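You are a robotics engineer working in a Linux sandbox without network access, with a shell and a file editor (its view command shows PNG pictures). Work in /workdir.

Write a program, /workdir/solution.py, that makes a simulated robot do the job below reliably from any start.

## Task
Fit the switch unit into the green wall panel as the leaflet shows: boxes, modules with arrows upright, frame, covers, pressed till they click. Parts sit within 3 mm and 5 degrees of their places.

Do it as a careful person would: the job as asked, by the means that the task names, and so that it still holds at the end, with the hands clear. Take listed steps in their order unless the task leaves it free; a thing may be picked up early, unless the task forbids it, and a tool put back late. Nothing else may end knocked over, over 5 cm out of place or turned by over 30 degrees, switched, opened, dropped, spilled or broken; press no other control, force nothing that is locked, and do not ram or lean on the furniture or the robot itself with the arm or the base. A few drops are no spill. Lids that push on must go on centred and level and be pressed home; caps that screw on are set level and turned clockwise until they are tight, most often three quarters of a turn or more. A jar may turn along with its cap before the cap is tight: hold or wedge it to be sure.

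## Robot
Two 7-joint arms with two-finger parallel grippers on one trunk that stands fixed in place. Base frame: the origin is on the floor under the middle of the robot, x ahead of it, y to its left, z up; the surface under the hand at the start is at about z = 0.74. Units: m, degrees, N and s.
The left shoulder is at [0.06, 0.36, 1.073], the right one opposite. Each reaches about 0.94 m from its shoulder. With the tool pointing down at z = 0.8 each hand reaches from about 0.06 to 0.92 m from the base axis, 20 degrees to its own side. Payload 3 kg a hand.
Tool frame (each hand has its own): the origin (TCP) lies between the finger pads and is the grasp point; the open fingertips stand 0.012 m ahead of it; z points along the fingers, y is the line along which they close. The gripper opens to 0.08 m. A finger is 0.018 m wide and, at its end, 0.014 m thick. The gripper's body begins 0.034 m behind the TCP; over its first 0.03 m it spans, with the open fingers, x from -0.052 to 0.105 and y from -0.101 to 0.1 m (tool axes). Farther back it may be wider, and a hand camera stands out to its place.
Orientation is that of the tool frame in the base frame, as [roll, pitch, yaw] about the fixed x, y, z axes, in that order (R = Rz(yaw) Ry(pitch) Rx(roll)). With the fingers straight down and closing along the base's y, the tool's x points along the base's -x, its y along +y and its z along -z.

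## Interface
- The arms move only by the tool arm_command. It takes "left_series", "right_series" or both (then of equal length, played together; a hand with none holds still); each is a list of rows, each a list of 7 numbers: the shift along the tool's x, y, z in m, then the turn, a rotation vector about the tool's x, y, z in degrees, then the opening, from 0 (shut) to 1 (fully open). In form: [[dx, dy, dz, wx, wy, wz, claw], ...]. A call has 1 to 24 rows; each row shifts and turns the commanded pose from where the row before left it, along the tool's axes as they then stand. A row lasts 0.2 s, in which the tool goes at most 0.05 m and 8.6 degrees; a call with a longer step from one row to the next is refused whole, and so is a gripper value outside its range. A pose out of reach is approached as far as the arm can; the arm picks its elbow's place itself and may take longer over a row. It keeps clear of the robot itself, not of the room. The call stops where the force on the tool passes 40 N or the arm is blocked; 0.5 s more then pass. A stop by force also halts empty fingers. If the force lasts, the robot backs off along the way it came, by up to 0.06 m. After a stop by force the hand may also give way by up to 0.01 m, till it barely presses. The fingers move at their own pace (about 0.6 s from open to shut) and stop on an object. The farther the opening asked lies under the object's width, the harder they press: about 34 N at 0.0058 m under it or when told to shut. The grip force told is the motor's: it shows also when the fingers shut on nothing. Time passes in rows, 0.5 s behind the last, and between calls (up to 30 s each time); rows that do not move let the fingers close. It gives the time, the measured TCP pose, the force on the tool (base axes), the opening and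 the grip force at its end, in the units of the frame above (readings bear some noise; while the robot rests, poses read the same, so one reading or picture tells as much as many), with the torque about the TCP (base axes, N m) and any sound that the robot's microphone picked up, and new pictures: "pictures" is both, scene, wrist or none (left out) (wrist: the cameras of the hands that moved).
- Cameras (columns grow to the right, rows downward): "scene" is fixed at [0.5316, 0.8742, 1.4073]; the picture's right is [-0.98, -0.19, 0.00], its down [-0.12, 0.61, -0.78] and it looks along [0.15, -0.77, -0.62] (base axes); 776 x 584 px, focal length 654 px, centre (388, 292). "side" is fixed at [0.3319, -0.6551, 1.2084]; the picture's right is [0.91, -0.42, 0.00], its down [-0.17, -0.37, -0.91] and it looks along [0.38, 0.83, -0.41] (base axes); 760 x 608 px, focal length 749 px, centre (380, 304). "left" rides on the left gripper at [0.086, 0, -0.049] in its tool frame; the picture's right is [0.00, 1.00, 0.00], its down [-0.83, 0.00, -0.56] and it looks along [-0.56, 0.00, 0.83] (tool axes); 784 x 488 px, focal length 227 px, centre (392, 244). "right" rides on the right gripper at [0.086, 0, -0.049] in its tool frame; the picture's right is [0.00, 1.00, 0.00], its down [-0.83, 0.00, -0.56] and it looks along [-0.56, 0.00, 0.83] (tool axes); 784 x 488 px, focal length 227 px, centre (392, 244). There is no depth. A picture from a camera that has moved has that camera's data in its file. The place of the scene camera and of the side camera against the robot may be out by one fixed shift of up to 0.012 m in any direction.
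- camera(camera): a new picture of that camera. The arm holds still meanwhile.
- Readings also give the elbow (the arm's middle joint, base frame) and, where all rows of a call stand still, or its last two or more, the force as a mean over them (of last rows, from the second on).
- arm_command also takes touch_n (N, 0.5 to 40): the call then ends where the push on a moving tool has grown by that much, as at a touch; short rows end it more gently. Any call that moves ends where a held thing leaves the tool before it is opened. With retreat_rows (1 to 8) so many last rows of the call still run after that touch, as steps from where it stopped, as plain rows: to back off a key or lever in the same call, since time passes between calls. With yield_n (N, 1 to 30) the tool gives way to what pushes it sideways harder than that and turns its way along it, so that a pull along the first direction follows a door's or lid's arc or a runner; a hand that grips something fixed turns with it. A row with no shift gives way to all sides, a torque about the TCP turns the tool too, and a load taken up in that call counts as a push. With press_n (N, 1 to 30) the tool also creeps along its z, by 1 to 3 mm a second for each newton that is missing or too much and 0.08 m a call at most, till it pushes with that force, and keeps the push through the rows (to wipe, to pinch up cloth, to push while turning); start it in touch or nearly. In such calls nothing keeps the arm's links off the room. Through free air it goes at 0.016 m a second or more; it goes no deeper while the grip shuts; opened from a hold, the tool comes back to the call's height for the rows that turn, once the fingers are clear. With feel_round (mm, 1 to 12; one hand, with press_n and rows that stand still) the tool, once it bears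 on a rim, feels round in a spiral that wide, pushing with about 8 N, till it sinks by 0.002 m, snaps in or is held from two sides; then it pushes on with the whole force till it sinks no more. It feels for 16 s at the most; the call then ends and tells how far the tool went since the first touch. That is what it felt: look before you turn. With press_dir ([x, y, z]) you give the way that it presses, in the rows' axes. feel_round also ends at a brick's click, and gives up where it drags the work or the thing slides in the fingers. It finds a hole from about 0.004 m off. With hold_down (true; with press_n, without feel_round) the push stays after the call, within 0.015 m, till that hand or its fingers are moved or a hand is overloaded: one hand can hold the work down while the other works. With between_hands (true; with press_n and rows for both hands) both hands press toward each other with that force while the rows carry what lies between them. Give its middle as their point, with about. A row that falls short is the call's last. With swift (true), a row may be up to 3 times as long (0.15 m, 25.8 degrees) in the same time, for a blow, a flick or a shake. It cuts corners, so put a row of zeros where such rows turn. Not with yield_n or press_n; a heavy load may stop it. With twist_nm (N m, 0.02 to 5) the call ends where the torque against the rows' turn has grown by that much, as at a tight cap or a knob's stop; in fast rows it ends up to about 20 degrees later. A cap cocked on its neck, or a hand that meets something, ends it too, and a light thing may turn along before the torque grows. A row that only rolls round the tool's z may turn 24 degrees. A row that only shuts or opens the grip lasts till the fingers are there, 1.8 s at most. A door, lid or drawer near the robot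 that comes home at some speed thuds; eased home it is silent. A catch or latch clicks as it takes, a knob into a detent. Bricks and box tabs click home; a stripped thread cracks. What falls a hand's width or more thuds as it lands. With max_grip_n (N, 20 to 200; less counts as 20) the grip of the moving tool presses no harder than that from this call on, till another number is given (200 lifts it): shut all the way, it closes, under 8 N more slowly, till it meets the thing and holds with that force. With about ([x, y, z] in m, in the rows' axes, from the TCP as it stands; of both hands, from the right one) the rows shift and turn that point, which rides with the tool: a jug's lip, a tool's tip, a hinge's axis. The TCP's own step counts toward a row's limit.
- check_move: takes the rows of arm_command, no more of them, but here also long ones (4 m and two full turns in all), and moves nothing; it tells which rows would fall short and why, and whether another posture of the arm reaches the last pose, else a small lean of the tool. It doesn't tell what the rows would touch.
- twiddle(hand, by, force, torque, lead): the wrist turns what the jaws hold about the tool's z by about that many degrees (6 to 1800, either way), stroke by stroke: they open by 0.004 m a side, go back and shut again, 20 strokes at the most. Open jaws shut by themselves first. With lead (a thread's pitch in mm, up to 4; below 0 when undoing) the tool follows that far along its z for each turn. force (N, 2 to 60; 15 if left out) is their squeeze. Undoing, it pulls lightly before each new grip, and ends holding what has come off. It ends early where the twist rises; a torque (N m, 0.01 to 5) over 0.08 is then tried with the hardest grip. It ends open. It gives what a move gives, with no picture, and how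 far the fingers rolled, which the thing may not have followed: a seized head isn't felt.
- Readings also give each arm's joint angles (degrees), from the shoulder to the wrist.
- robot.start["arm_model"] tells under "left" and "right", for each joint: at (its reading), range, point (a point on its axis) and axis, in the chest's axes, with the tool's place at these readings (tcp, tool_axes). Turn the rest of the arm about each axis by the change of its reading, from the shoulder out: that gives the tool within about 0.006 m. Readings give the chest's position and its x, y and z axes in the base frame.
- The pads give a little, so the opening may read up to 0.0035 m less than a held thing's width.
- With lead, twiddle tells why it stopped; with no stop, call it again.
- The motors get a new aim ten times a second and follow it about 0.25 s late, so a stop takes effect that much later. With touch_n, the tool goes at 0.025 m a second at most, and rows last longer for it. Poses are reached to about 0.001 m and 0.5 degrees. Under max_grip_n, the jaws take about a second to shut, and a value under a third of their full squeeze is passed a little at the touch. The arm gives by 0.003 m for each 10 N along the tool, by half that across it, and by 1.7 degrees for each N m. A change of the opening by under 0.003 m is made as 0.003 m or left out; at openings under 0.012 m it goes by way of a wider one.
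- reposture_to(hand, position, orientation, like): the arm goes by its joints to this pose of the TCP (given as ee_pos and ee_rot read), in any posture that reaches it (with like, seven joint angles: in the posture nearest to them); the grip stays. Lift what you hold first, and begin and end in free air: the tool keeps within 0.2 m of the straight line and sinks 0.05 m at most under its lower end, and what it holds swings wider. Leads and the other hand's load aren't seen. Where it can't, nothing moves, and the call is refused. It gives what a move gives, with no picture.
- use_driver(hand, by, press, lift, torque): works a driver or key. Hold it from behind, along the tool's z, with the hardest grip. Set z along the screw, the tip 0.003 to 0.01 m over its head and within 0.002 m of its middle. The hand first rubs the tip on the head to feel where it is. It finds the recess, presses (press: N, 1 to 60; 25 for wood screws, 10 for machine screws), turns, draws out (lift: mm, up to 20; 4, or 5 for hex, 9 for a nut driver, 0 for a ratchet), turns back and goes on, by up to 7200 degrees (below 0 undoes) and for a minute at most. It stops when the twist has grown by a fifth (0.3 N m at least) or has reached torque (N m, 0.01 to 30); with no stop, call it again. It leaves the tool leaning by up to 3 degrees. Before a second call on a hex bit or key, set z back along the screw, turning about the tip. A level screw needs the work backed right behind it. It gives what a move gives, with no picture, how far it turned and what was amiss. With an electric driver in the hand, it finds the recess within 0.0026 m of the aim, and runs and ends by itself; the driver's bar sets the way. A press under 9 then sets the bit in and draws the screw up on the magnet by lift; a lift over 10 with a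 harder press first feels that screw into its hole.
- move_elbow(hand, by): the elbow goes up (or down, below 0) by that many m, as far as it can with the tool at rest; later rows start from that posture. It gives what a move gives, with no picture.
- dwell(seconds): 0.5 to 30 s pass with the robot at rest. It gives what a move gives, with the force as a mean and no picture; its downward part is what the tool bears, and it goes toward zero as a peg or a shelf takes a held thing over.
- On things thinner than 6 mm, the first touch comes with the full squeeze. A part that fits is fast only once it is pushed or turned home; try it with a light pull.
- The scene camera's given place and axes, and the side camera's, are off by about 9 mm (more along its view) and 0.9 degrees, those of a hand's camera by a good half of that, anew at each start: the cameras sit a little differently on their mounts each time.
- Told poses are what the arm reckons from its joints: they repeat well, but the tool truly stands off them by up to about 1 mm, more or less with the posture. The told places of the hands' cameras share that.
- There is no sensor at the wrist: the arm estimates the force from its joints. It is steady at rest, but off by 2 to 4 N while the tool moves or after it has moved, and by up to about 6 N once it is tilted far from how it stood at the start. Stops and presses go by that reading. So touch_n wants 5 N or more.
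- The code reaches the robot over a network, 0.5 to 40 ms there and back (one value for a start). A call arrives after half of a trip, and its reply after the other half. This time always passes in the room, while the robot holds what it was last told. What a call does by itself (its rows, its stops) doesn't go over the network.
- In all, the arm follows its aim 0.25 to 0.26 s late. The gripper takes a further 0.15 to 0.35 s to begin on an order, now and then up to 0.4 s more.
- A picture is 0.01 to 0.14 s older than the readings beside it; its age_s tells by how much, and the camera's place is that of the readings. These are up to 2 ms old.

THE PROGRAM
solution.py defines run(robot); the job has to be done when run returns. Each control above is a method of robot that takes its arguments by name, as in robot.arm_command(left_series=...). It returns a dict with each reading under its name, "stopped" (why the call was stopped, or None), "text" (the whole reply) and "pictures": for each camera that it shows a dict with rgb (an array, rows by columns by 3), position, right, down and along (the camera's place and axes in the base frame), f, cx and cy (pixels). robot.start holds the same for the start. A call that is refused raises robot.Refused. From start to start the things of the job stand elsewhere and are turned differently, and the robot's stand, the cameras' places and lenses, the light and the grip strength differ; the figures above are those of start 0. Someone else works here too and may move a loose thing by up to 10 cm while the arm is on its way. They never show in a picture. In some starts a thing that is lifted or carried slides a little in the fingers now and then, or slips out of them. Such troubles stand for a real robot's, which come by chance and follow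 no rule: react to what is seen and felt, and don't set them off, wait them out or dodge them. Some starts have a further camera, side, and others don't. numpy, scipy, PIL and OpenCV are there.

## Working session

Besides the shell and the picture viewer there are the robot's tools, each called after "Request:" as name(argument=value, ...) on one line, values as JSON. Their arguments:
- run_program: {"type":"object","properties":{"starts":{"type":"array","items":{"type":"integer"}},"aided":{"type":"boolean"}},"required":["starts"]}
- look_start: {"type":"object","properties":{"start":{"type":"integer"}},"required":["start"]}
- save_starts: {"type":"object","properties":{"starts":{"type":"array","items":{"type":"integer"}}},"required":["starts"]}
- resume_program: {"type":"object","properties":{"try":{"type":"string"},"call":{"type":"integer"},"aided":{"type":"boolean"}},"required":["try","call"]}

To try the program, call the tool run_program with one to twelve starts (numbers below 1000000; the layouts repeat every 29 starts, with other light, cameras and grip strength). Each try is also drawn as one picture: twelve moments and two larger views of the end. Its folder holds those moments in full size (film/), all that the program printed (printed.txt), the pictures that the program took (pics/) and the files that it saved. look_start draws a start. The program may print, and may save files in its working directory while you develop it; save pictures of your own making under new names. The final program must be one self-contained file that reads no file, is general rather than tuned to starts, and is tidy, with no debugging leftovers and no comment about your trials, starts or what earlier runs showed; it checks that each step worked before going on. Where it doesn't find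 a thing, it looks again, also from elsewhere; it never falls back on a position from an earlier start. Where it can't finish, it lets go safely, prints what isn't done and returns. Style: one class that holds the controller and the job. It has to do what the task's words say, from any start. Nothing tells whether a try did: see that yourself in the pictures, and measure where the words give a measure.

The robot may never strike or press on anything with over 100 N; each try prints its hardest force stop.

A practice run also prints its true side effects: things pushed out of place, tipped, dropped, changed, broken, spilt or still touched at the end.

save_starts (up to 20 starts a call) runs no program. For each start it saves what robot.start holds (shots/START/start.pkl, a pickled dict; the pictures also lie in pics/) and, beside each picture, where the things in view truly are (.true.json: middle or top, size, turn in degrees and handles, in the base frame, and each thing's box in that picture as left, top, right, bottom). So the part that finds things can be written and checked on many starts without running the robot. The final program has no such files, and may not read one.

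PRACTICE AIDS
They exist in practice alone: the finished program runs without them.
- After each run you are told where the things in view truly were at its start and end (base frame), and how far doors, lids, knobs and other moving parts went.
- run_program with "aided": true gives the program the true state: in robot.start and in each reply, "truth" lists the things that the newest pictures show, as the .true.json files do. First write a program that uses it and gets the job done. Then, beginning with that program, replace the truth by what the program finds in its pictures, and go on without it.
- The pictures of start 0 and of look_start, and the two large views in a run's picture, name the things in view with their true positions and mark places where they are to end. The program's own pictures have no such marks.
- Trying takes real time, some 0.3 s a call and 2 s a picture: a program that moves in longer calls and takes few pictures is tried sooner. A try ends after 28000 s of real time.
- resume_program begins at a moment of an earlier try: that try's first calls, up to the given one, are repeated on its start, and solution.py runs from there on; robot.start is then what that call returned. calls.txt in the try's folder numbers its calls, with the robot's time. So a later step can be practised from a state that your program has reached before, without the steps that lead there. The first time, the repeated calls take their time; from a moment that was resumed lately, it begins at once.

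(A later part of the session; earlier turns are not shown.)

View /tmp/a.png

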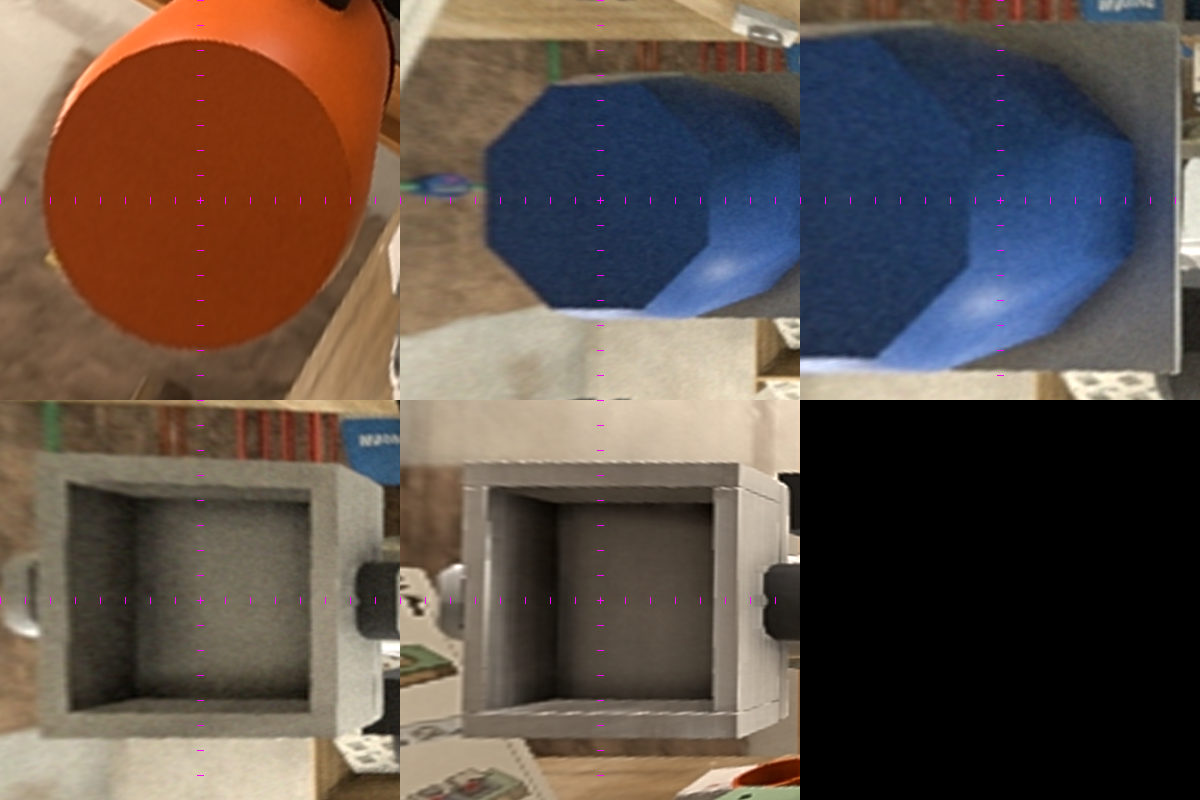

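```bash
cd /workdir && wc -l src/*.py && cat src/1_head.py
```

```text
  268 src/1_head.py
  143 src/2_motion.py
  286 src/3_vision.py
  154 src/4_survey.py
  121 src/5_plan.py
  195 src/6_job.py
   99 src/7_run.py
 1266 total
"""Fit the switch unit into the wall panel: boxes, modules, frame, covers.

Lengths are in millimetres and angles in degrees; poses are 4 x 4 matrices.
In a part's own frame x points up the wall (along a module's arrow) and z out of it.
"""
from collections import Counter
from contextlib import suppress
from itertools import islice, product
from types import SimpleNamespace as Record

import cv2
import numpy as np
from numpy.linalg import inv, norm
from scipy.spatial.transform import Rotation


# ---------------------------------------------------------------- geometry

def shift(x=0.0, y=0.0, z=0.0):
    pose = np.eye(4)
    pose[:3, 3] = x, y, z
    return pose


def turn(x=0.0, y=0.0, z=0.0):
    """The pose that turns by a rotation vector."""
    pose = np.eye(4)
    pose[:3, :3] = cv2.Rodrigues(np.radians([float(x), float(y), float(z)]))[0]
    return pose


def twist(vector):
    return shift(*vector[:3]) @ turn(*vector[3:6])


def untwist(pose):
    return np.r_[pose[:3, 3], Rotation.from_matrix(pose[:3, :3]).as_rotvec(degrees=True)]


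def apply(pose, points):
    """Points (n, 3) under one pose, or under each of a stack of poses."""
    return points @ np.swapaxes(pose[..., :3, :3], -1, -2) + pose[..., None, :3, 3]


def angle(a, b):
    return np.degrees(np.arccos(np.clip(a @ b / norm(a) / norm(b), -1, 1)))


def wrap(degrees):
    return (degrees + 180) % 360 - 180


def heading(pose):
    """How far a part or a hand is turned about the vertical."""
    return np.degrees(np.arctan2(-pose[0, 1], pose[1, 1]))


def level(pose):
    return shift(*pose[:3, 3]) @ turn(z=heading(pose))


def best_of(results):
    """The (merit, ...) with the highest merit."""
    return max(results, key=lambda result: result[0])


def grid(xs, ys, zs):
    return np.array(list(product(xs, ys, zs)), float)


def outline(corners, z, step=4.5):
    """Samples (point, tangent) along the sides of a level polygon."""
    corners, rows = np.array(corners, float), []
    for a, b in zip(corners, np.roll(corners, -1, axis=0)):
        count = max(1, round(norm(b - a) / step))
        rows += [[*(a + (b - a) * (i + 1) / (count + 1)), z, *(b - a) / norm(b - a), 0] for i in range(count)]
    return np.array(rows)


def rectangle(a, b, z, x=0.0, y=0.0, step=4.5):
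    return outline([(x + a, y + b), (x - a, y + b), (x - a, y - b), (x + a, y - b)], z, step)


def circle(radius, z, x=0.0, y=0.0):
    t = np.linspace(0, 2 * np.pi, max(8, round(radius * 1.5)), endpoint=False)
    return np.c_[x + radius * np.cos(t), y + radius * np.sin(t), 0 * t + z, -np.sin(t), np.cos(t), 0 * t]


def cuboid(low, high):
    """A convex solid is a table of faces: outward normal, distance from the origin."""
    return np.r_[np.c_[np.eye(3), high], np.c_[-np.eye(3), -np.array(low, float)]]


def prism(half, low, high, sides=4, bevel=None):
    """A regular upright solid whose sides stand at a distance from its axis; a bevel (width, height) trims its top."""
    t = np.linspace(0, 2 * np.pi, sides, endpoint=False)
    faces = [np.c_[np.cos(t), np.sin(t), 0 * t, 0 * t + half], [[0, 0, 1, high], [0, 0, -1, -low]]]
    if bevel:
        slope = bevel[0] / bevel[1]
        faces.append((faces[0] + (0, 0, slope, slope * (high - bevel[1]))) / np.hypot(1, slope))
    return np.vstack(faces)


def move_edges(pose, edges):
    return np.c_[apply(pose, edges[:, :3]), edges[:, 3:] @ pose[:3, :3].T]


def move_solids(pose, solids):
    normals = [solid[:, :3] @ pose[:3, :3].T for solid in solids]
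    return [np.c_[n, solid[:, 3] + n @ pose[:3, 3]] for n, solid in zip(normals, solids)]


def hidden(points, eye, solids):
    """Which points have one of the solids between them and the eye."""
    covered = np.zeros(len(points), bool)
    for solid in solids:
        rate = (eye - points) @ solid[:, :3].T + 1e-9
        cut = (solid[:, 3] - 0.15 - points @ solid[:, :3].T) / rate
        covered |= np.where(rate < 0, cut, 0).max(1).clip(0) < np.where(rate > 0, cut, 1).min(1)
    return covered


def gaps(points, solids):
    """For each point a lower bound of its distance from the solids; negative inside one."""
    faces, starts = np.vstack(solids), np.cumsum([0] + [len(solid) for solid in solids[:-1]])
    return np.maximum.reduceat(points.reshape(-1, 3) @ faces[:, :3].T - faces[:, 3], starts, axis=1).min(1)


def clearance(points, solids):
    return gaps(points, solids).min() if len(solids) else np.inf


# ---------------------------------------------------------------- the kit

PITCH = 71.0        # between the panel's holes
HOLES = (PITCH, 0.0, -PITCH)
STAND = 76.0        # the panel's face over the table, with its legs and the board under them


def shape(edges, solids, **facts):
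    """What a camera sees of a part (edges), what fills space (solids), and how it is handled.

    half, low, high: its extent;  seat: its origin's height over the panel when it is home;
    width, tip: the gap between the fingers and the height of their tips when it is held;
    gapes: the openings to come with and to let go with;  landing: the height over the panel of what the tips meet;
    turns: the turns about z that leave it the same;  entry: how far over its seat it first meets the unit;
    stops: the heights over its seat at which it is lined up on its way in;  proud: the most that may be pressed away;
    lean: how far the hand may lean with a firm hold.
    """
    xs, ys = (np.linspace(-half - 8, half + 8, min(int(half / 3.5) + 4, 36)) for half in facts["half"])
    return Record(edges=np.vstack(edges), solids=solids, field=grid(xs, ys, [0]), **facts)


def module_shape(*prints):
    slots = [rectangle(1.5, 4.5, 0, x=s * 29.8) for s in (1, -1)] + [rectangle(4.5, 1.5, 0, y=s * 29.8) for s in (1, -1)]
    edges = [rectangle(35.2, 35.2, 0), rectangle(21.2, 21.2, 0), rectangle(21.2, 21.2, 9), *slots]
    if prints:
        edges += [rectangle(19, 19, 12), outline([(17.7, 0), (11.9, 4.6), (11.9, -4.6)], 12, 3), *prints]
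    solids = [prism(35.2, -1.5, 0), prism(21.2, 0, 12, bevel=(2.2, 3)), prism(27, -28, -1.5, 8)]
    return shape(edges, solids, family="module", half=(35.2, 35.2), low=-28, high=12, seat=2.2,
                 width=42.4, tip=1.0, gapes=(62, 50), landing=0, turns=(0,), entry=27, stops=(31, 5), proud=20, lean=30)


def cover_shape(edges, solids, high, turns):
    return shape([rectangle(27.5, 27.5, z, step=step) for z, step in ((0, 4.5), (-2.2, 9), (-12, 4.5))] + edges,
                 [prism(27.5, -12, 0), *solids], family="cover", half=(27.5, 27.5), low=-12, high=high,
                 seat=17.5, width=55.0, tip=-7.5, gapes=(70, 62), landing=11.6, turns=turns,
                 entry=11, stops=(15, 9.5), proud=3.5, lean=15)


def rocker_shape():
    key = shift(z=4.1) @ turn(y=-3.5)
    return cover_shape([move_edges(key, rectangle(24, 24, 0, step=6)), move_edges(key, rectangle(1.5, 6, 0, x=-16.8, step=3))],
                       move_solids(key, [prism(24, -6, 0)]), 5.5, (0,))


def frame_shape():
    edges, solids = [rectangle(40.1, 111.1, 0), rectangle(40.1, 111.1, -9, step=9)], []
    for y in HOLES:
        edges += [rectangle(28.4, 28.4, 0, y=y, step=6), rectangle(22.1, 22.1, -7, y=y, step=6)]
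    for half, top in ((28.4, 0), (22.1, -7)):
        solids += [cuboid((half, -111.1, -9), (40.1, 111.1, top)), cuboid((-40.1, -111.1, -9), (-half, 111.1, top))]
        bars = [(-111.1, -PITCH - half), (half - PITCH, -half), (half, PITCH - half), (PITCH + half, 111.1)]
        solids += [cuboid((-40.1, a, -9), (40.1, b, top)) for a, b in bars]
    return shape(edges, solids, family="frame", half=(40.1, 111.1), low=-9, high=0, seat=12.0,
                 width=14.2, tip=-6.0, gapes=(26, 24), landing=15, turns=(0, 180), entry=12, stops=(16,), proud=9, lean=30)


def leaflet_shape():
    """A sheet that leans back on its stand; the origin is on the table under its middle."""
    sheet = shape([rectangle(148.5, 210, 0, step=10)], [cuboid((-149, -210, -120), (149, 210, 0))], half=(148.5, 210))
    pose = shift(z=133) @ turn(y=-63)
    return Record(edges=move_edges(pose, sheet.edges), solids=move_solids(pose, sheet.solids),
                  field=apply(pose, sheet.field), family="leaflet")


SHAPES = {
    "panel": shape([rectangle(60, 150, 0), rectangle(60, 150, -12.2)] + [circle(34.2, 0, y=y) for y in HOLES]
                   + [circle(3.75, 0, x, y) for x in (40.1, -40.1) for y in (133.4, -133.4)],
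                   [cuboid((-60, -150, -64), (60, 150, 0))], family="panel", half=(60, 150), low=-64, high=0),
    "leaflet": leaflet_shape(),
    "box": shape([circle(35.25, 0), circle(31.3, 0)],
                 [prism(35.1, -1.5, 0, 24), prism(33.2, -47, -1.5, 24)], family="box", half=(35.3, 35.3),
                 low=-47, high=0, seat=0.8, width=66.6, tip=-23.0, gapes=(80, 80), landing=4.5,
                 turns=tuple(range(0, 360, 30)), entry=46, stops=(50,), proud=20, lean=30),
    "module": module_shape(),
    "switch module": module_shape(rectangle(8.3, 7.4, 12, x=1.0)),
    "dimmer module": module_shape(circle(7.4, 12, x=1.1), circle(2.95, 12, x=1.1)),
    "socket module": module_shape(circle(2.2, 12, y=9.6), circle(2.2, 12, y=-9.6)),
    "frame": frame_shape(),
    "cover": cover_shape([], [], 0, (0,)),
    "rocker cover": rocker_shape(),
    "knob cover": cover_shape([circle(16.4, 11.8)], [prism(16.3, 0, 11.8, 24)], 12, (0, 90, 180, 270)),
    "socket cover": cover_shape([circle(23.5, 6.6), circle(19.3, 6.6), circle(2.55, 0.5, y=9.5), circle(2.55, 0.5, y=-9.5)],
                                [prism(23.4, 0, 0.5, 24)], 7, (0, 180)),
}

# The leaflet's steps: each part with the place of its hole along the panel.
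STEPS = [("box", 0.0), ("box", PITCH), ("box", -PITCH),
         ("dimmer module", 0.0), ("switch module", PITCH), ("socket module", -PITCH),
         ("frame", 0.0),
         ("socket cover", -PITCH), ("rocker cover", PITCH), ("knob cover", 0.0)]


# ---------------------------------------------------------------- the robot

HANDS = ("left", "right")
OTHER = {"left": "right", "right": "left"}
SIDE = {"left": 1.0, "right": -1.0}
TABLE = 740.0               # about the table's height, till the panel has been measured
UP = np.array([0.0, 0.0, 1.0])
DOWN = turn(y=180)                                            # fingers down, closing along y
CAMERA = shift(86, 0, -49) @ turn(y=-34.2) @ turn(z=90)       # a hand's camera as drawn, in the tool's frame
FINGERTIP = 12.0
WRIST = (207.0, 88.0)       # from the TCP to the wrist's middle: back along the tool, then across it
ARM = 719.0                 # the longest stretch from the shoulder to the wrist
ROLL = (-209.0, 119.0)      # range of the last joint
BODY = np.vstack([grid(np.linspace(-32, 32, 5), np.linspace(-102, 102, 15), [-34]),
                  grid([-34, 0, 34], [-102, -70, 70, 102], [-60, -95]),
                  grid([-52, 52], [-40, 0, 40], [-50, -95, -140, -200]),
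                  grid([0], [-55, 55], [-140, -200]),
                  grid([62, 85, 108], [-24, 0, 24], [-34, -75])])

PARK = (390.0, 430.0, 1100.0)


def stance(yaw=0.0, lean=0.0):
    """A hand that points down, turned about the vertical and leaned so that its camera rises."""
    return turn(z=yaw) @ DOWN @ turn(y=lean)


def lowest_edge(lean):
    """The middle of the fingertips' lowest edge in the frame of a leaning tool, as a pose."""
    return shift(-9 * np.sign(lean), 0, FINGERTIP)


def fingers(opening):
    rows = [grid([-9, 0, 9], side * (opening / 2 + np.array(offsets)), zs) for side in (1, -1)
            for offsets, zs in (([0, 7, 14], [12, 3]), ([2, 20], [-8]), ([2, 28], [-22]))]
    return np.vstack(rows)


# Spreads (x, y, z, then turns) that a fit allows about its first guess.
FREE = (30, 30, 30, 30, 30, 30)
# How many pixels each round of a fit looks for an edge, when it starts from near and from farther off.
REACHES = ((3, 2, 2, 1.5), (6, 4, 3, 2, 2, 1.5), (13, 9, 6, 4, 3, 2, 1.5))
CELL = 3.0                  # of a picture laid flat
PRESS = 33.0                # N: the hardest push on a part that has to click
```

```bash
cd /workdir && cat src/2_motion.py src/3_vision.py
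```

```text
class Trouble(Exception):
    """A step did not go as it should."""


class Fitter:
    """Controls both arms and does the job."""

    def __init__(self, robot):
        self.robot, self.reply = robot, robot.start
        self.aim = {hand: self.tool(hand) for hand in HANDS}      # the commanded poses
        self.claw = {hand: 80.0 for hand in HANDS}
        self.mount = {hand: CAMERA for hand in HANDS}
        self.parked = {hand: False for hand in HANDS}
        self.table, self.wood = TABLE, {}
        self.view = self.panel = self.leaflet = self.held = None
        self.loose, self.fitted = [], []
        self.tried, self.hand, self.clicks, self.popped = Counter(), "left", 0, False

    # ------------------------------------------------------------ readings and moves

    def tool(self, hand):
        pose = shift(*1000 * np.array(self.reply[hand + "_ee_pos"]))
        pose[:3, :3] = Rotation.from_euler("xyz", self.reply[hand + "_ee_rot"], degrees=True).as_matrix()
        return pose

    def opening(self, hand):
        return 1000 * self.reply[hand + "_opening"]

    def force(self, hand):
        return np.array(self.reply[hand + "_force"])

    def shoulder(self, hand):
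        offset = np.array([60, 360 * SIDE[hand], 0])
        return 1000 * np.array(self.robot.start["chest position"]) + offset

    def bearing(self, hand, pose):
        x, y = (pose[:3, 3] - self.shoulder(hand))[:2]
        return np.degrees(np.arctan2(y, x))

    def roll(self, hand, pose):
        """About where the last joint stands at a pose."""
        middle = np.mean(ROLL)
        return wrap(SIDE[hand] * (heading(pose) - self.bearing(hand, pose)) - middle) + middle

    def slack(self, hand, pose):
        """How far a pose lies within the arm's stretch and the last joint's range."""
        wrist = pose[:3, 3] - WRIST[0] * pose[:3, 2] - self.shoulder(hand)
        along = wrist @ pose[:3, 2]
        across = norm(wrist - along * pose[:3, 2])
        roll = self.roll(hand, pose)
        return min(ARM - np.hypot(along, across - WRIST[1]), roll - ROLL[0] - 8, ROLL[1] - 8 - roll)

    def path(self, hand, start, goal, step=40.0):
        """Poses a row apart on the straight way to a goal, yawing the way that the last joint allows."""
        yaws = [self.bearing(hand, pose) + SIDE[hand] * self.roll(hand, pose) for pose in (start, goal)]
        yaw = yaws[1] - yaws[0] if max(abs(start[2, 1]), abs(goal[2, 1])) < 0.6 else 0.0
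        tilt = untwist(inv(start) @ turn(z=-yaw) @ goal)[3:]
        way = goal[:3, 3] - start[:3, 3]
        count = int(max(norm(way) / step, (abs(yaw) + norm(tilt)) / 8)) + 1
        poses = []
        for share in np.arange(1, count + 1) / count:
            poses.append(turn(z=share * yaw) @ start @ turn(*share * tilt))
            poses[-1][:3, 3] = start[:3, 3] + share * way
        return poses

    def send(self, hand, poses, look=False, **options):
        """Run through poses; returns why the arm was stopped, or None."""
        poses = list(poses) + [poses[-1]] * look
        while poses:
            part, poses, start = poses[:24], poses[24:], self.aim[hand]
            steps = [untwist(inv(a) @ b) for a, b in zip([start, *part], part)]
            rows = [[*(step[:3] / 1000).tolist(), *step[3:].tolist(), self.claw[hand] / 80] for step in steps]
            pictures = {"pictures": "wrist"} if look and not poses else {}
            self.reply = self.robot.arm_command(**{hand + "_series": rows}, **options, **pictures)
            self.aim[hand] = part[-1]
            heard = self.reply["text"].partition("heard")[2].split("\n")[0]
            self.clicks += heard.count("snap") + heard.count("click") - heard.count("pop")
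            self.popped |= "pop" in heard
            if self.reply["stopped"]:
                self.aim[hand] = self.tool(hand)
                return self.reply["stopped"]
        if look:
            self.keep_view(hand, self.reply["pictures"][hand])
        return None

    def move(self, hand, *goals, step=40.0, look=False, **options):
        """Go through free air by way of the goals."""
        poses = [self.aim[hand]]
        for goal in goals:
            if goal is goals[-1] or not np.allclose(goal, poses[-1]):
                poses += self.path(hand, poses[-1], goal, step)
        stopped = self.send(hand, poses[1:], look, **options)
        if stopped:
            raise Trouble(f"the {hand} hand was stopped: {stopped}")
        miss = untwist(inv(self.aim[hand]) @ self.tool(hand))
        if norm(miss[:3]) > 6 or norm(miss[3:]) > 3:
            if norm(self.force(hand)) < 8:
                self.aim[hand] = self.tool(hand)
            raise Trouble(f"the {hand} hand fell short of its goal")
        self.aim[hand] = self.aim[hand] @ twist(miss / 2)

    def toward(self, hand, goal):
        """The command that brings the tool from where it reads to a goal close by."""
        return self.aim[hand] @ inv(self.tool(hand)) @ goal

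    def settle(self, hand, goal):
        """Bring the tool exactly to a goal close by, going by its readings."""
        self.move(hand, self.toward(hand, goal), step=4)
        for _ in range(3):
            miss = untwist(inv(self.tool(hand)) @ goal)
            if norm(miss[:3]) > 0.4 or norm(miss[3:]) > 0.35:
                self.move(hand, self.aim[hand] @ twist(0.6 * miss))

    def feel(self, hand, goal):
        """Go slowly to a goal, or till the hand touches something; returns how far from the goal it ends."""
        self.send(hand, self.path(hand, self.aim[hand], self.toward(hand, goal), 5), touch_n=6)
        return norm(self.tool(hand)[:3, 3] - goal[:3, 3])

    def push(self, hand, limit):
        """Press down by small steps, giving way sideways, till something clicks or the force reaches the limit."""
        for _ in range(24):
            force = self.force(hand)
            if self.clicks > 0 or norm(force) > limit:
                return
            aside = 0.12 * force[:2] * (norm(force[:2]) > 5)
            if self.send(hand, [shift(*aside, -np.clip((limit - force[2]) / 6, 1, 2.5)) @ self.aim[hand]]):
                return

    def rise(self, hand, height, look=False):
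        self.move(hand, shift(z=self.tool(hand)[2, 3] - self.aim[hand][2, 3] + height) @ self.aim[hand], step=15, look=look)

    def grip(self, hand, width):
        if width != self.claw[hand]:
            self.claw[hand] = width
            self.send(hand, [self.aim[hand]] * 2)

    def look(self, hand):
        if self.send(hand, [self.aim[hand]], look=True):
            raise Trouble(f"the {hand} hand could not hold still")
        return self.view

    # ------------------------------------------------------------ pictures

    def keep_view(self, hand, picture):
        """Store a hand's picture with the pose it was taken from and its colours relative to the wood."""
        rgb = np.asarray(picture["rgb"], np.float32)
        logs = np.log(cv2.GaussianBlur(rgb, (0, 0), 0.7) + 4)
        tone = np.dstack([logs[..., 0] - logs[..., 1], logs[..., 2] - logs[..., 1], logs[..., 1]])
        some = tone[::4, ::4].reshape(-1, 3)
        warm = some[(abs(some[:, 0] - 0.22) < 0.16) & (abs(some[:, 1] + 0.42) < 0.2) & (some[:, 2] > 4)]
        if len(warm) > 2000 or hand not in self.wood:
            self.wood[hand] = np.median(warm, axis=0) if len(warm) else np.array([0.21, -0.38, 4.9])
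        self.view = Record(hand=hand, tool=self.tool(hand), opening=self.opening(hand), held=self.held,
                           image=np.log(rgb + 40), tone=(tone - self.wood[hand]).astype(np.float32), maps=None,
                           f=picture["f"], centre=np.array([picture["cx"], picture["cy"]]) - 0.5)
        return self.view

    def eye(self, view):
        return view.tool @ self.mount[view.hand]

    def project(self, view, points):
        """Pixels of points in the base frame, and whether each lies in the picture."""
        local = apply(inv(self.eye(view)), points)
        pixels = local[..., :2] / np.maximum(local[..., 2:], 1.0) * view.f + view.centre
        inside = (local[..., 2] > 15) & ((pixels > 4) & (pixels < np.array(view.image.shape[1::-1]) - 5)).all(-1)
        return pixels, inside

    @staticmethod
    def sample(image, pixels, method=cv2.INTER_LINEAR):
        flat = pixels.reshape(-1, 2).clip(-9, 9999).astype(np.float32)
        block = np.resize(flat, (len(flat) // 1000 + 1, 1000, 2))
        values = cv2.remap(image, block, None, method, borderMode=cv2.BORDER_REPLICATE)
        return values.reshape(-1, image.shape[2])[:len(flat)].reshape(*pixels.shape[:-1], image.shape[2])

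    def tones(self, view, points):
        """Redness, blueness and brightness (logarithms, against the wood) at points in the base frame."""
        return np.moveaxis(self.sample(view.tone, self.project(view, points)[0]), -1, 0)

    @staticmethod
    def in_hand(view):
        """The solids of the hand that a picture shows, in the base frame."""
        solids = [cuboid((-40, -110, -110), (34, 110, -33))]
        for side in (1, -1):
            for inner, outer, back, front in ((-1, 15, -14, 13.5), (1, 29, -40, -6)):
                ys = sorted(side * (view.opening / 2 + offset) for offset in (inner, outer))
                solids.append(cuboid((-11, ys[0], back), (11.5, ys[1], front)))
        return move_solids(view.tool, solids)

    def seen(self, view, points, solids=()):
        return self.project(view, points)[1] & ~hidden(points, self.eye(view)[:3, 3], [*solids, *self.in_hand(view)])

    def visible_edges(self, view, model, pose, others):
        solids = [*move_solids(pose, model.solids), *others]
        return model.edges[self.seen(view, apply(pose, model.edges[:, :3]), solids)]

    def normals(self, view, edges, poses):
        """Pixels of edge samples, the picture's direction across each edge, and whether they are in view."""
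        pixels, inside = self.project(view, apply(poses, edges[:, :3]))
        along = self.project(view, apply(poses, edges[:, :3] + 0.1 * edges[:, 3:]))[0] - pixels
        along /= norm(along, axis=-1, keepdims=True) + 1e-9
        return pixels, along[..., ::-1] * (1, -1), inside

    def trace(self, view, edges, pose, reach):
        """For each edge sample: its normal, the signed way in pixels to the picture's edge, and that edge's weight."""
        pixels, normal, inside = self.normals(view, edges, pose)
        steps = np.arange(-reach - 1, reach + 1.1, 0.5)
        line = pixels[:, None] + steps[:, None] * normal[:, None]
        beside = normal[:, None, ::-1] * (0.8, -0.8)
        profile = self.sample(view.image, np.array([line - beside, line, line + beside]), cv2.INTER_CUBIC).mean(0)
        change = np.exp(profile[:, 3:]) - np.exp(profile[:, :-3])
        change /= np.exp(profile).mean((1, 2))[:, None, None]
        grey = change.mean(-1, keepdims=True)
        slope, steps = norm(grey + 2 * (change - grey), axis=-1), steps[:-3] + 0.75
        before, here, after = slope[:, :-2], slope[:, 1:-1], slope[:, 2:]
        merit = ((here >= before) & (here > after)) * np.sqrt(here) * np.exp(-(steps[1:-1] / reach) ** 2)
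        rows, best = np.arange(len(edges)), merit.argmax(1)
        a, b, c = before[rows, best], here[rows, best], after[rows, best]
        way = steps[1:-1][best] + 0.25 * np.clip((a - c) / np.minimum(a - 2 * b + c, -1e-6), -2, 2)
        return normal, way, (merit[rows, best] > 0) * inside * np.clip((b - 0.04) / 0.12, 0, 1)

    def rates(self, view, pose, points, normal):
        """How many pixels each sample moves across its edge per unit twist of the pose that carries it."""
        to_eye = inv(self.eye(view)) @ pose
        local = apply(to_eye, points)
        push = np.c_[normal, -(normal * local[:, :2]).sum(1) / local[:, 2]] * view.f / local[:, 2:]
        own = push @ to_eye[:3, :3]
        return np.c_[own, np.radians(np.cross(points, own))], -np.c_[push, np.radians(np.cross(local, push))]

    def fit(self, views, model, pose, spread=FREE, reaches=(5, 4, 3, 2, 2, 1.5), others=(), calibrate=False):
        """Draw a model's edges onto those of the pictures; optionally adjust the camera's mount as well."""
        hand, first = views[0].hand, pose
        stiffness = 1 / np.r_[spread, [20, 20, 20, 3, 3, 3] if calibrate else [1e-6] * 6] ** 2
        for number, reach in enumerate(reaches):
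            if number % 3 == 0:
                shown = [self.visible_edges(view, model, pose, others) for view in views]
            rows, ways, weights = [np.zeros((0, 12))], [np.zeros(0)], [np.zeros(0)]
            for view, edges in zip(views, shown):
                if len(edges):
                    normal, way, weight = self.trace(view, edges, pose, reach)
                    rows.append(np.hstack(self.rates(view, pose, edges[:, :3], normal)))
                    ways.append(way)
                    weights.append(weight)
            rows, ways, weights = np.vstack(rows), np.concatenate(ways), np.concatenate(weights)
            offset, step = np.r_[untwist(inv(first) @ pose), untwist(inv(CAMERA) @ self.mount[hand])], np.zeros(12)
            offset[6:] *= calibrate
            for scale in (1.0, 0.4, 0.25):
                trusted = rows.T * weights / (1 + ((ways - rows @ step) / (scale * reach)) ** 2)
                step = np.linalg.solve(trusted @ rows + np.diag(stiffness), trusted @ ways - stiffness * offset)
            pose = pose @ twist(step[:6])
            if calibrate:
                self.mount[hand] = self.mount[hand] @ twist(step[6:])
        return pose

    def match(self, view, model, pose, others=()):
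        """The share of a model's visible edges that the picture shows where they should be."""
        edges = self.visible_edges(view, model, pose, others)
        if len(edges) < min(0.2 * len(model.edges), 70):
            return 0.0
        _, way, weight = self.trace(view, edges, pose, 2)
        depth = apply(inv(self.eye(view)) @ pose, edges[:, :3])[:, 2]
        return float(np.mean(weight * np.exp(-(way / np.maximum(0.9, 0.45 * view.f / depth)) ** 2)))

    def lock_on(self, view, model, guess, spread, others=()):
        """The best of the fits that start near to and far from a guess, as its match and its pose."""
        poses = [self.fit([view], model, guess, spread, reaches, others) for reaches in REACHES]
        return best_of((self.match(view, model, pose, others), pose) for pose in poses)

    def maps(self, view):
        """A picture's edge directions (as doubled angles), and the patches that have each family's colours."""
        if view.maps is None:
            grey = view.image.mean(-1, keepdims=True)
            image = cv2.GaussianBlur(grey + 2 * (view.image - grey), (0, 0), 0.8)
            dx, dy = cv2.Sobel(image, -1, 1, 0, scale=1 / 8), cv2.Sobel(image, -1, 0, 1, scale=1 / 8)
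            xx, xy, yy = (dx * dx).sum(-1), (dx * dy).sum(-1), (dy * dy).sum(-1)
            view.maps = {"edges": cv2.GaussianBlur(np.dstack([xx - yy, 2 * xy]) / (xx + yy + 0.004)[..., None], (0, 0), 1.3)}
            red, blue, light = np.moveaxis(view.tone, -1, 0)
            green = (red < -0.2) & (blue < 0.2) & (blue > -0.1) & (light > -0.5)
            azure, scarlet = blue - red > 0.85, (red > 0.3) & (blue > -0.15)
            plain = (red < -0.03) & (blue > 0.09) & (blue - red > 0.17) & ~green & ~azure
            masks = {"panel": green, "box": red > 0.3, "module": plain | azure | scarlet, "frame": plain, "cover": plain,
                     "leaflet": (red < 0) & (blue > 0.08)}
            for family, mask in masks.items():
                view.maps[family] = cv2.GaussianBlur(mask.astype(np.float32), (0, 0), 0.8)[..., None]
        return view.maps

    def fill(self, view, model, poses, others=()):
        """For poses close together: the share of a part's colour on its face, and just outside it (bar the fitted frame)."""
        middle = poses[len(poses) // 2]
        points, eye = apply(middle, model.field), self.eye(view)[:3, 3]
        shown = self.seen(view, points, others)
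        alike = move_solids(self.frame().pose, [cuboid((-41, -112, -9), (41, 112, 5))]) if self.frame() else []
        outside = ~hidden(1.6 * points - 0.6 * eye, eye, move_solids(middle, model.solids) + alike)[shown]
        within = gaps(model.field[shown] - (0, 0, 0.5), model.solids) < 0
        values = self.sample(self.maps(view)[model.family], self.project(view, apply(poses, model.field[shown]))[0])[..., 0]
        return values @ within / max(within.sum(), 1), values @ outside / max(outside.sum(), 1)

    def search(self, view, model, guesses, offsets, others=()):
        """The likeliest of some guessed poses, each tried at many offsets."""
        best = (-np.inf, guesses[0])
        for guess in guesses:
            edges = self.visible_edges(view, model, guess, others)
            if len(edges):
                poses = np.repeat(guess[None], len(offsets), axis=0)
                poses[:, :3, 3] += offsets @ guess[:3, :3].T
                pixels, normal, inside = self.normals(view, edges[::len(edges) // 60 + 1], poses)
                doubled = np.stack([normal[..., 0] ** 2 - normal[..., 1] ** 2, 2 * normal[..., 0] * normal[..., 1]], -1)
                contrast = ((self.sample(self.maps(view)["edges"], pixels) * doubled).sum(-1) * inside).mean(-1)
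                within, outside = self.fill(view, model, poses, others)
                merit = contrast + within - 0.5 * outside
                best = best_of([best, (merit.max(), poses[merit.argmax()])])
        return best[1]

    def score(self, view, model, pose, others=()):
        within, outside = self.fill(view, model, pose[None], others)
        return self.match(view, model, pose, others) * min(within[0] / 0.8, 1) ** 2 * (1 - 0.6 * outside[0])

    # ------------------------------------------------------------ finding things

    def plan_view(self, view, family, z):
        """A family's colour mask laid flat on the level z around the camera, with the point of each cell."""
        x, y, height = self.eye(view)[:3, 3]
        radius = 1.7 * max(height - z, 30)
        span = np.arange(-radius, radius, CELL)
        points = np.dstack([*np.meshgrid(x + span, y + span, indexing="ij"), np.full((len(span),) * 2, z)])
        shown = self.seen(view, points.reshape(-1, 3)).reshape(points.shape[:2])
        shown &= norm(points[..., :2] - (x, y), axis=-1) < radius
        return points, self.sample(self.maps(view)[family], self.project(view, points)[0])[..., 0] * shown

    def blobs(self, view, family):
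        """Points on the sight lines to patches that have the colour and size of a family of parts."""
        points, mask = self.plan_view(view, family, self.table + 35)
        inner, outer = (cv2.GaussianBlur(mask, (0, 0), SHAPES[family].half[0] / CELL * share) for share in (0.6, 1.4))
        response = inner - outer
        peaks = (response == cv2.dilate(response, np.ones((9, 9)))) & (response > 0.1)
        return points[peaks][np.argsort(-response[peaks])]

    def fit_blob(self, view, family, point):
        """The best pose of a part of the family near a sight line, and its score: first lying flat, then tilted."""
        models = [SHAPES[name] for name in SHAPES if name.endswith(" cover")] if family == "cover" else [SHAPES[family]]
        spins = {"box": [0], "frame": range(0, 180, 10)}.get(family, range(0, 90, 10))
        offsets = grid(range(-16, 17, 4), range(-80, 81, 5) if family == "frame" else range(-16, 17, 4), [0])
        floors, slopes = [self.table + 12 + 8 * (family == "frame"), self.table], [self.table + 8]
        eye, top = self.eye(view)[:3, 3], self.panel.pose[2, 3]
        if clearance((eye + (point - eye) * (top - eye[2]) / (point[2] - eye[2]))[None], self.solids_of(self.panel)) < 30:
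            floors += [top + models[0].seat + models[0].low + 3, top + 4]
            slopes += [top + models[0].seat + models[0].low + 9]
        tilts = [] if family == "frame" else [(19 * np.cos(t), 19 * np.sin(t)) for t in np.radians(range(0, 360, 60))]
        best = (0.0, None)
        for tilt, floor in [*product([(0, 0)], floors), *product(tilts, slopes)]:
            if best[0] > 0.76 or any(tilt) and best[0] < 0.25:
                break
            middle = eye + (point - eye) * (floor - 0.8 * models[0].low - eye[2]) / (point[2] - eye[2])
            guesses = [shift(*middle[:2], floor - models[0].low) @ turn(*tilt) @ turn(z=spin) for spin in spins]
            rough = self.search(view, SHAPES[family], guesses, offsets)
            for model in models:
                guesses = [rough @ turn(z=spin) for spin in (-5, -2.5, 0, 2.5, 5)]
                pose = self.search(view, model, guesses, grid(range(-6, 7, 2), range(-6, 7, 2), [0]))
                pose = self.fit([view], model, pose, (10, 10, 5, 12, 12, 20) if any(tilt) else (10, 10, 2, 1, 1, 20), (4, 3, 2))
                pose = self.fit([view], model, pose, (10, 10, 10, 12, 12, 20), (3, 2, 1.5))
                best = best_of([best, (self.score(view, model, pose), pose)])
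        return best

    def identify(self, view, family, pose):
        """Tell from its face which part of its family this is; returns it with an upright pose, or None."""
        def face(spin, xs, ys, z):
            return self.tones(view, apply(pose @ turn(z=spin), grid(xs, ys, [z])))

        def arrow(spin):
            lettering, blank = (face(spin, xs, np.r_[-15:-6, 7:16], 12)[2].mean() for xs in (range(-15, -10), range(11, 17)))
            return lettering + face(spin, [13, 14], [-1, 0, 1], 12)[2].mean() - 2 * blank

        def mark(spin):
            return np.sort(face(spin, range(-21, -12), range(-6, 7), 3)[0])[-25:].mean()

        def holes(spin):
            def darkest(spin):
                return np.sort(face(spin, range(-3, 4), range(7, 13), 0.5)[2])[:6].mean()
            return (darkest(spin + 90) + darkest(spin + 270) - darkest(spin) - darkest(spin + 180)) / 2

        quarters, choices = range(0, 360, 90), [(family, 0, 0.0)]
        if family == "module":
            spin = max(quarters, key=arrow)
            red, blue, _ = np.median(face(spin, range(6, 16, 2), [-14, -11, 11, 14], 12), axis=1)
            name = "socket" if red > 0.2 else "dimmer" if blue - red > 0.6 else "switch"
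            choices = [(name + " module", spin, 0.0)] * bool(arrow(spin) > 0.15)
        elif family == "cover":
            spin, across = max(quarters, key=mark), max((0, 90), key=holes)
            choices = [("knob cover", 0, 0.0), ("socket cover", across, np.clip(holes(across) - 0.15, -0.1, 0.15))]
            if mark(spin) - np.median([mark(other) for other in quarters]) > 0.2:
                choices = [("rocker cover", spin, 0.0)]
        parts = []
        for name, spin, bonus in choices:
            fitted = self.fit([view], SHAPES[name], pose @ turn(z=spin), (5, 5, 5, 8, 8, 8), (3, 2, 2, 1.5))
            parts.append((Record(name=name, pose=fitted, score=self.score(view, SHAPES[name], fitted)), bonus))
        return max(parts, key=lambda item: item[0].score + item[1])[0] if parts else None

    def genuine(self, view, part):
        """Tell a part on the unit from a likeness: it hides the edges under it, and a cover is brighter than the frame."""
        edges = self.visible_edges(view, self.unit(), self.panel.pose, ())
        edges = edges[hidden(apply(self.panel.pose, edges[:, :3]), self.eye(view)[:3, 3], self.solids_of(part))]
        if len(edges) > 15 and self.match(view, Record(edges=edges, solids=[]), self.panel.pose) > 0.55:
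            return False
        frame = self.frame()
        if not frame or clearance(part.pose[None, :3, 3], self.solids_of(frame)) > 30:
            return True
        y = apply(inv(frame.pose), part.pose[None, :3, 3])[0, 1].clip(-PITCH, PITCH)
        rim = self.tones(view, apply(part.pose, rectangle(25.5, 25.5, 0)[:, :3]))[2]
        border = self.tones(view, apply(frame.pose, rectangle(32, 32, 0, y=PITCH * round(y / PITCH))[:, :3]))[2]
        return np.median(rim) > np.median(border) + 0.15

    def detect(self, view, families):
        """The loose parts of these families that a picture shows."""
        found, eye = [], self.eye(view)[:3, 3]
        behind = self.solids_of(self.leaflet) if self.leaflet else []
        for family in families:
            points = self.blobs(view, family)
            points = points[~hidden(points, eye, behind) & (abs(apply(inv(self.panel.pose), points)[:, :2]) < (340, 520)).all(1)]
            filled = [part.pose[:3, 3] for part in self.fitted if family in part.name]
            seats = [self.seats(name, y)[0][:3, 3] for name, y in STEPS[len(self.fitted):len(self.fitted) + 1] if family in name]
            for point in [*points[:7], *(seat for seat in seats if self.project(view, seat[None])[1][0])]:
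                score, pose = self.fit_blob(view, family, point)
                part = self.identify(view, family, pose) if score > 0.3 else None
                if part and part.score > 0.4 and -12 < part.pose[2, 3] + SHAPES[family].low - self.table < 130:
                    apart = all(norm(part.pose[:3, 3] - place) > 25 for place in filled)
                    if apart and self.shows(view, part, 520, 68) and self.genuine(view, part):
                        found.append(part)
        return found
```

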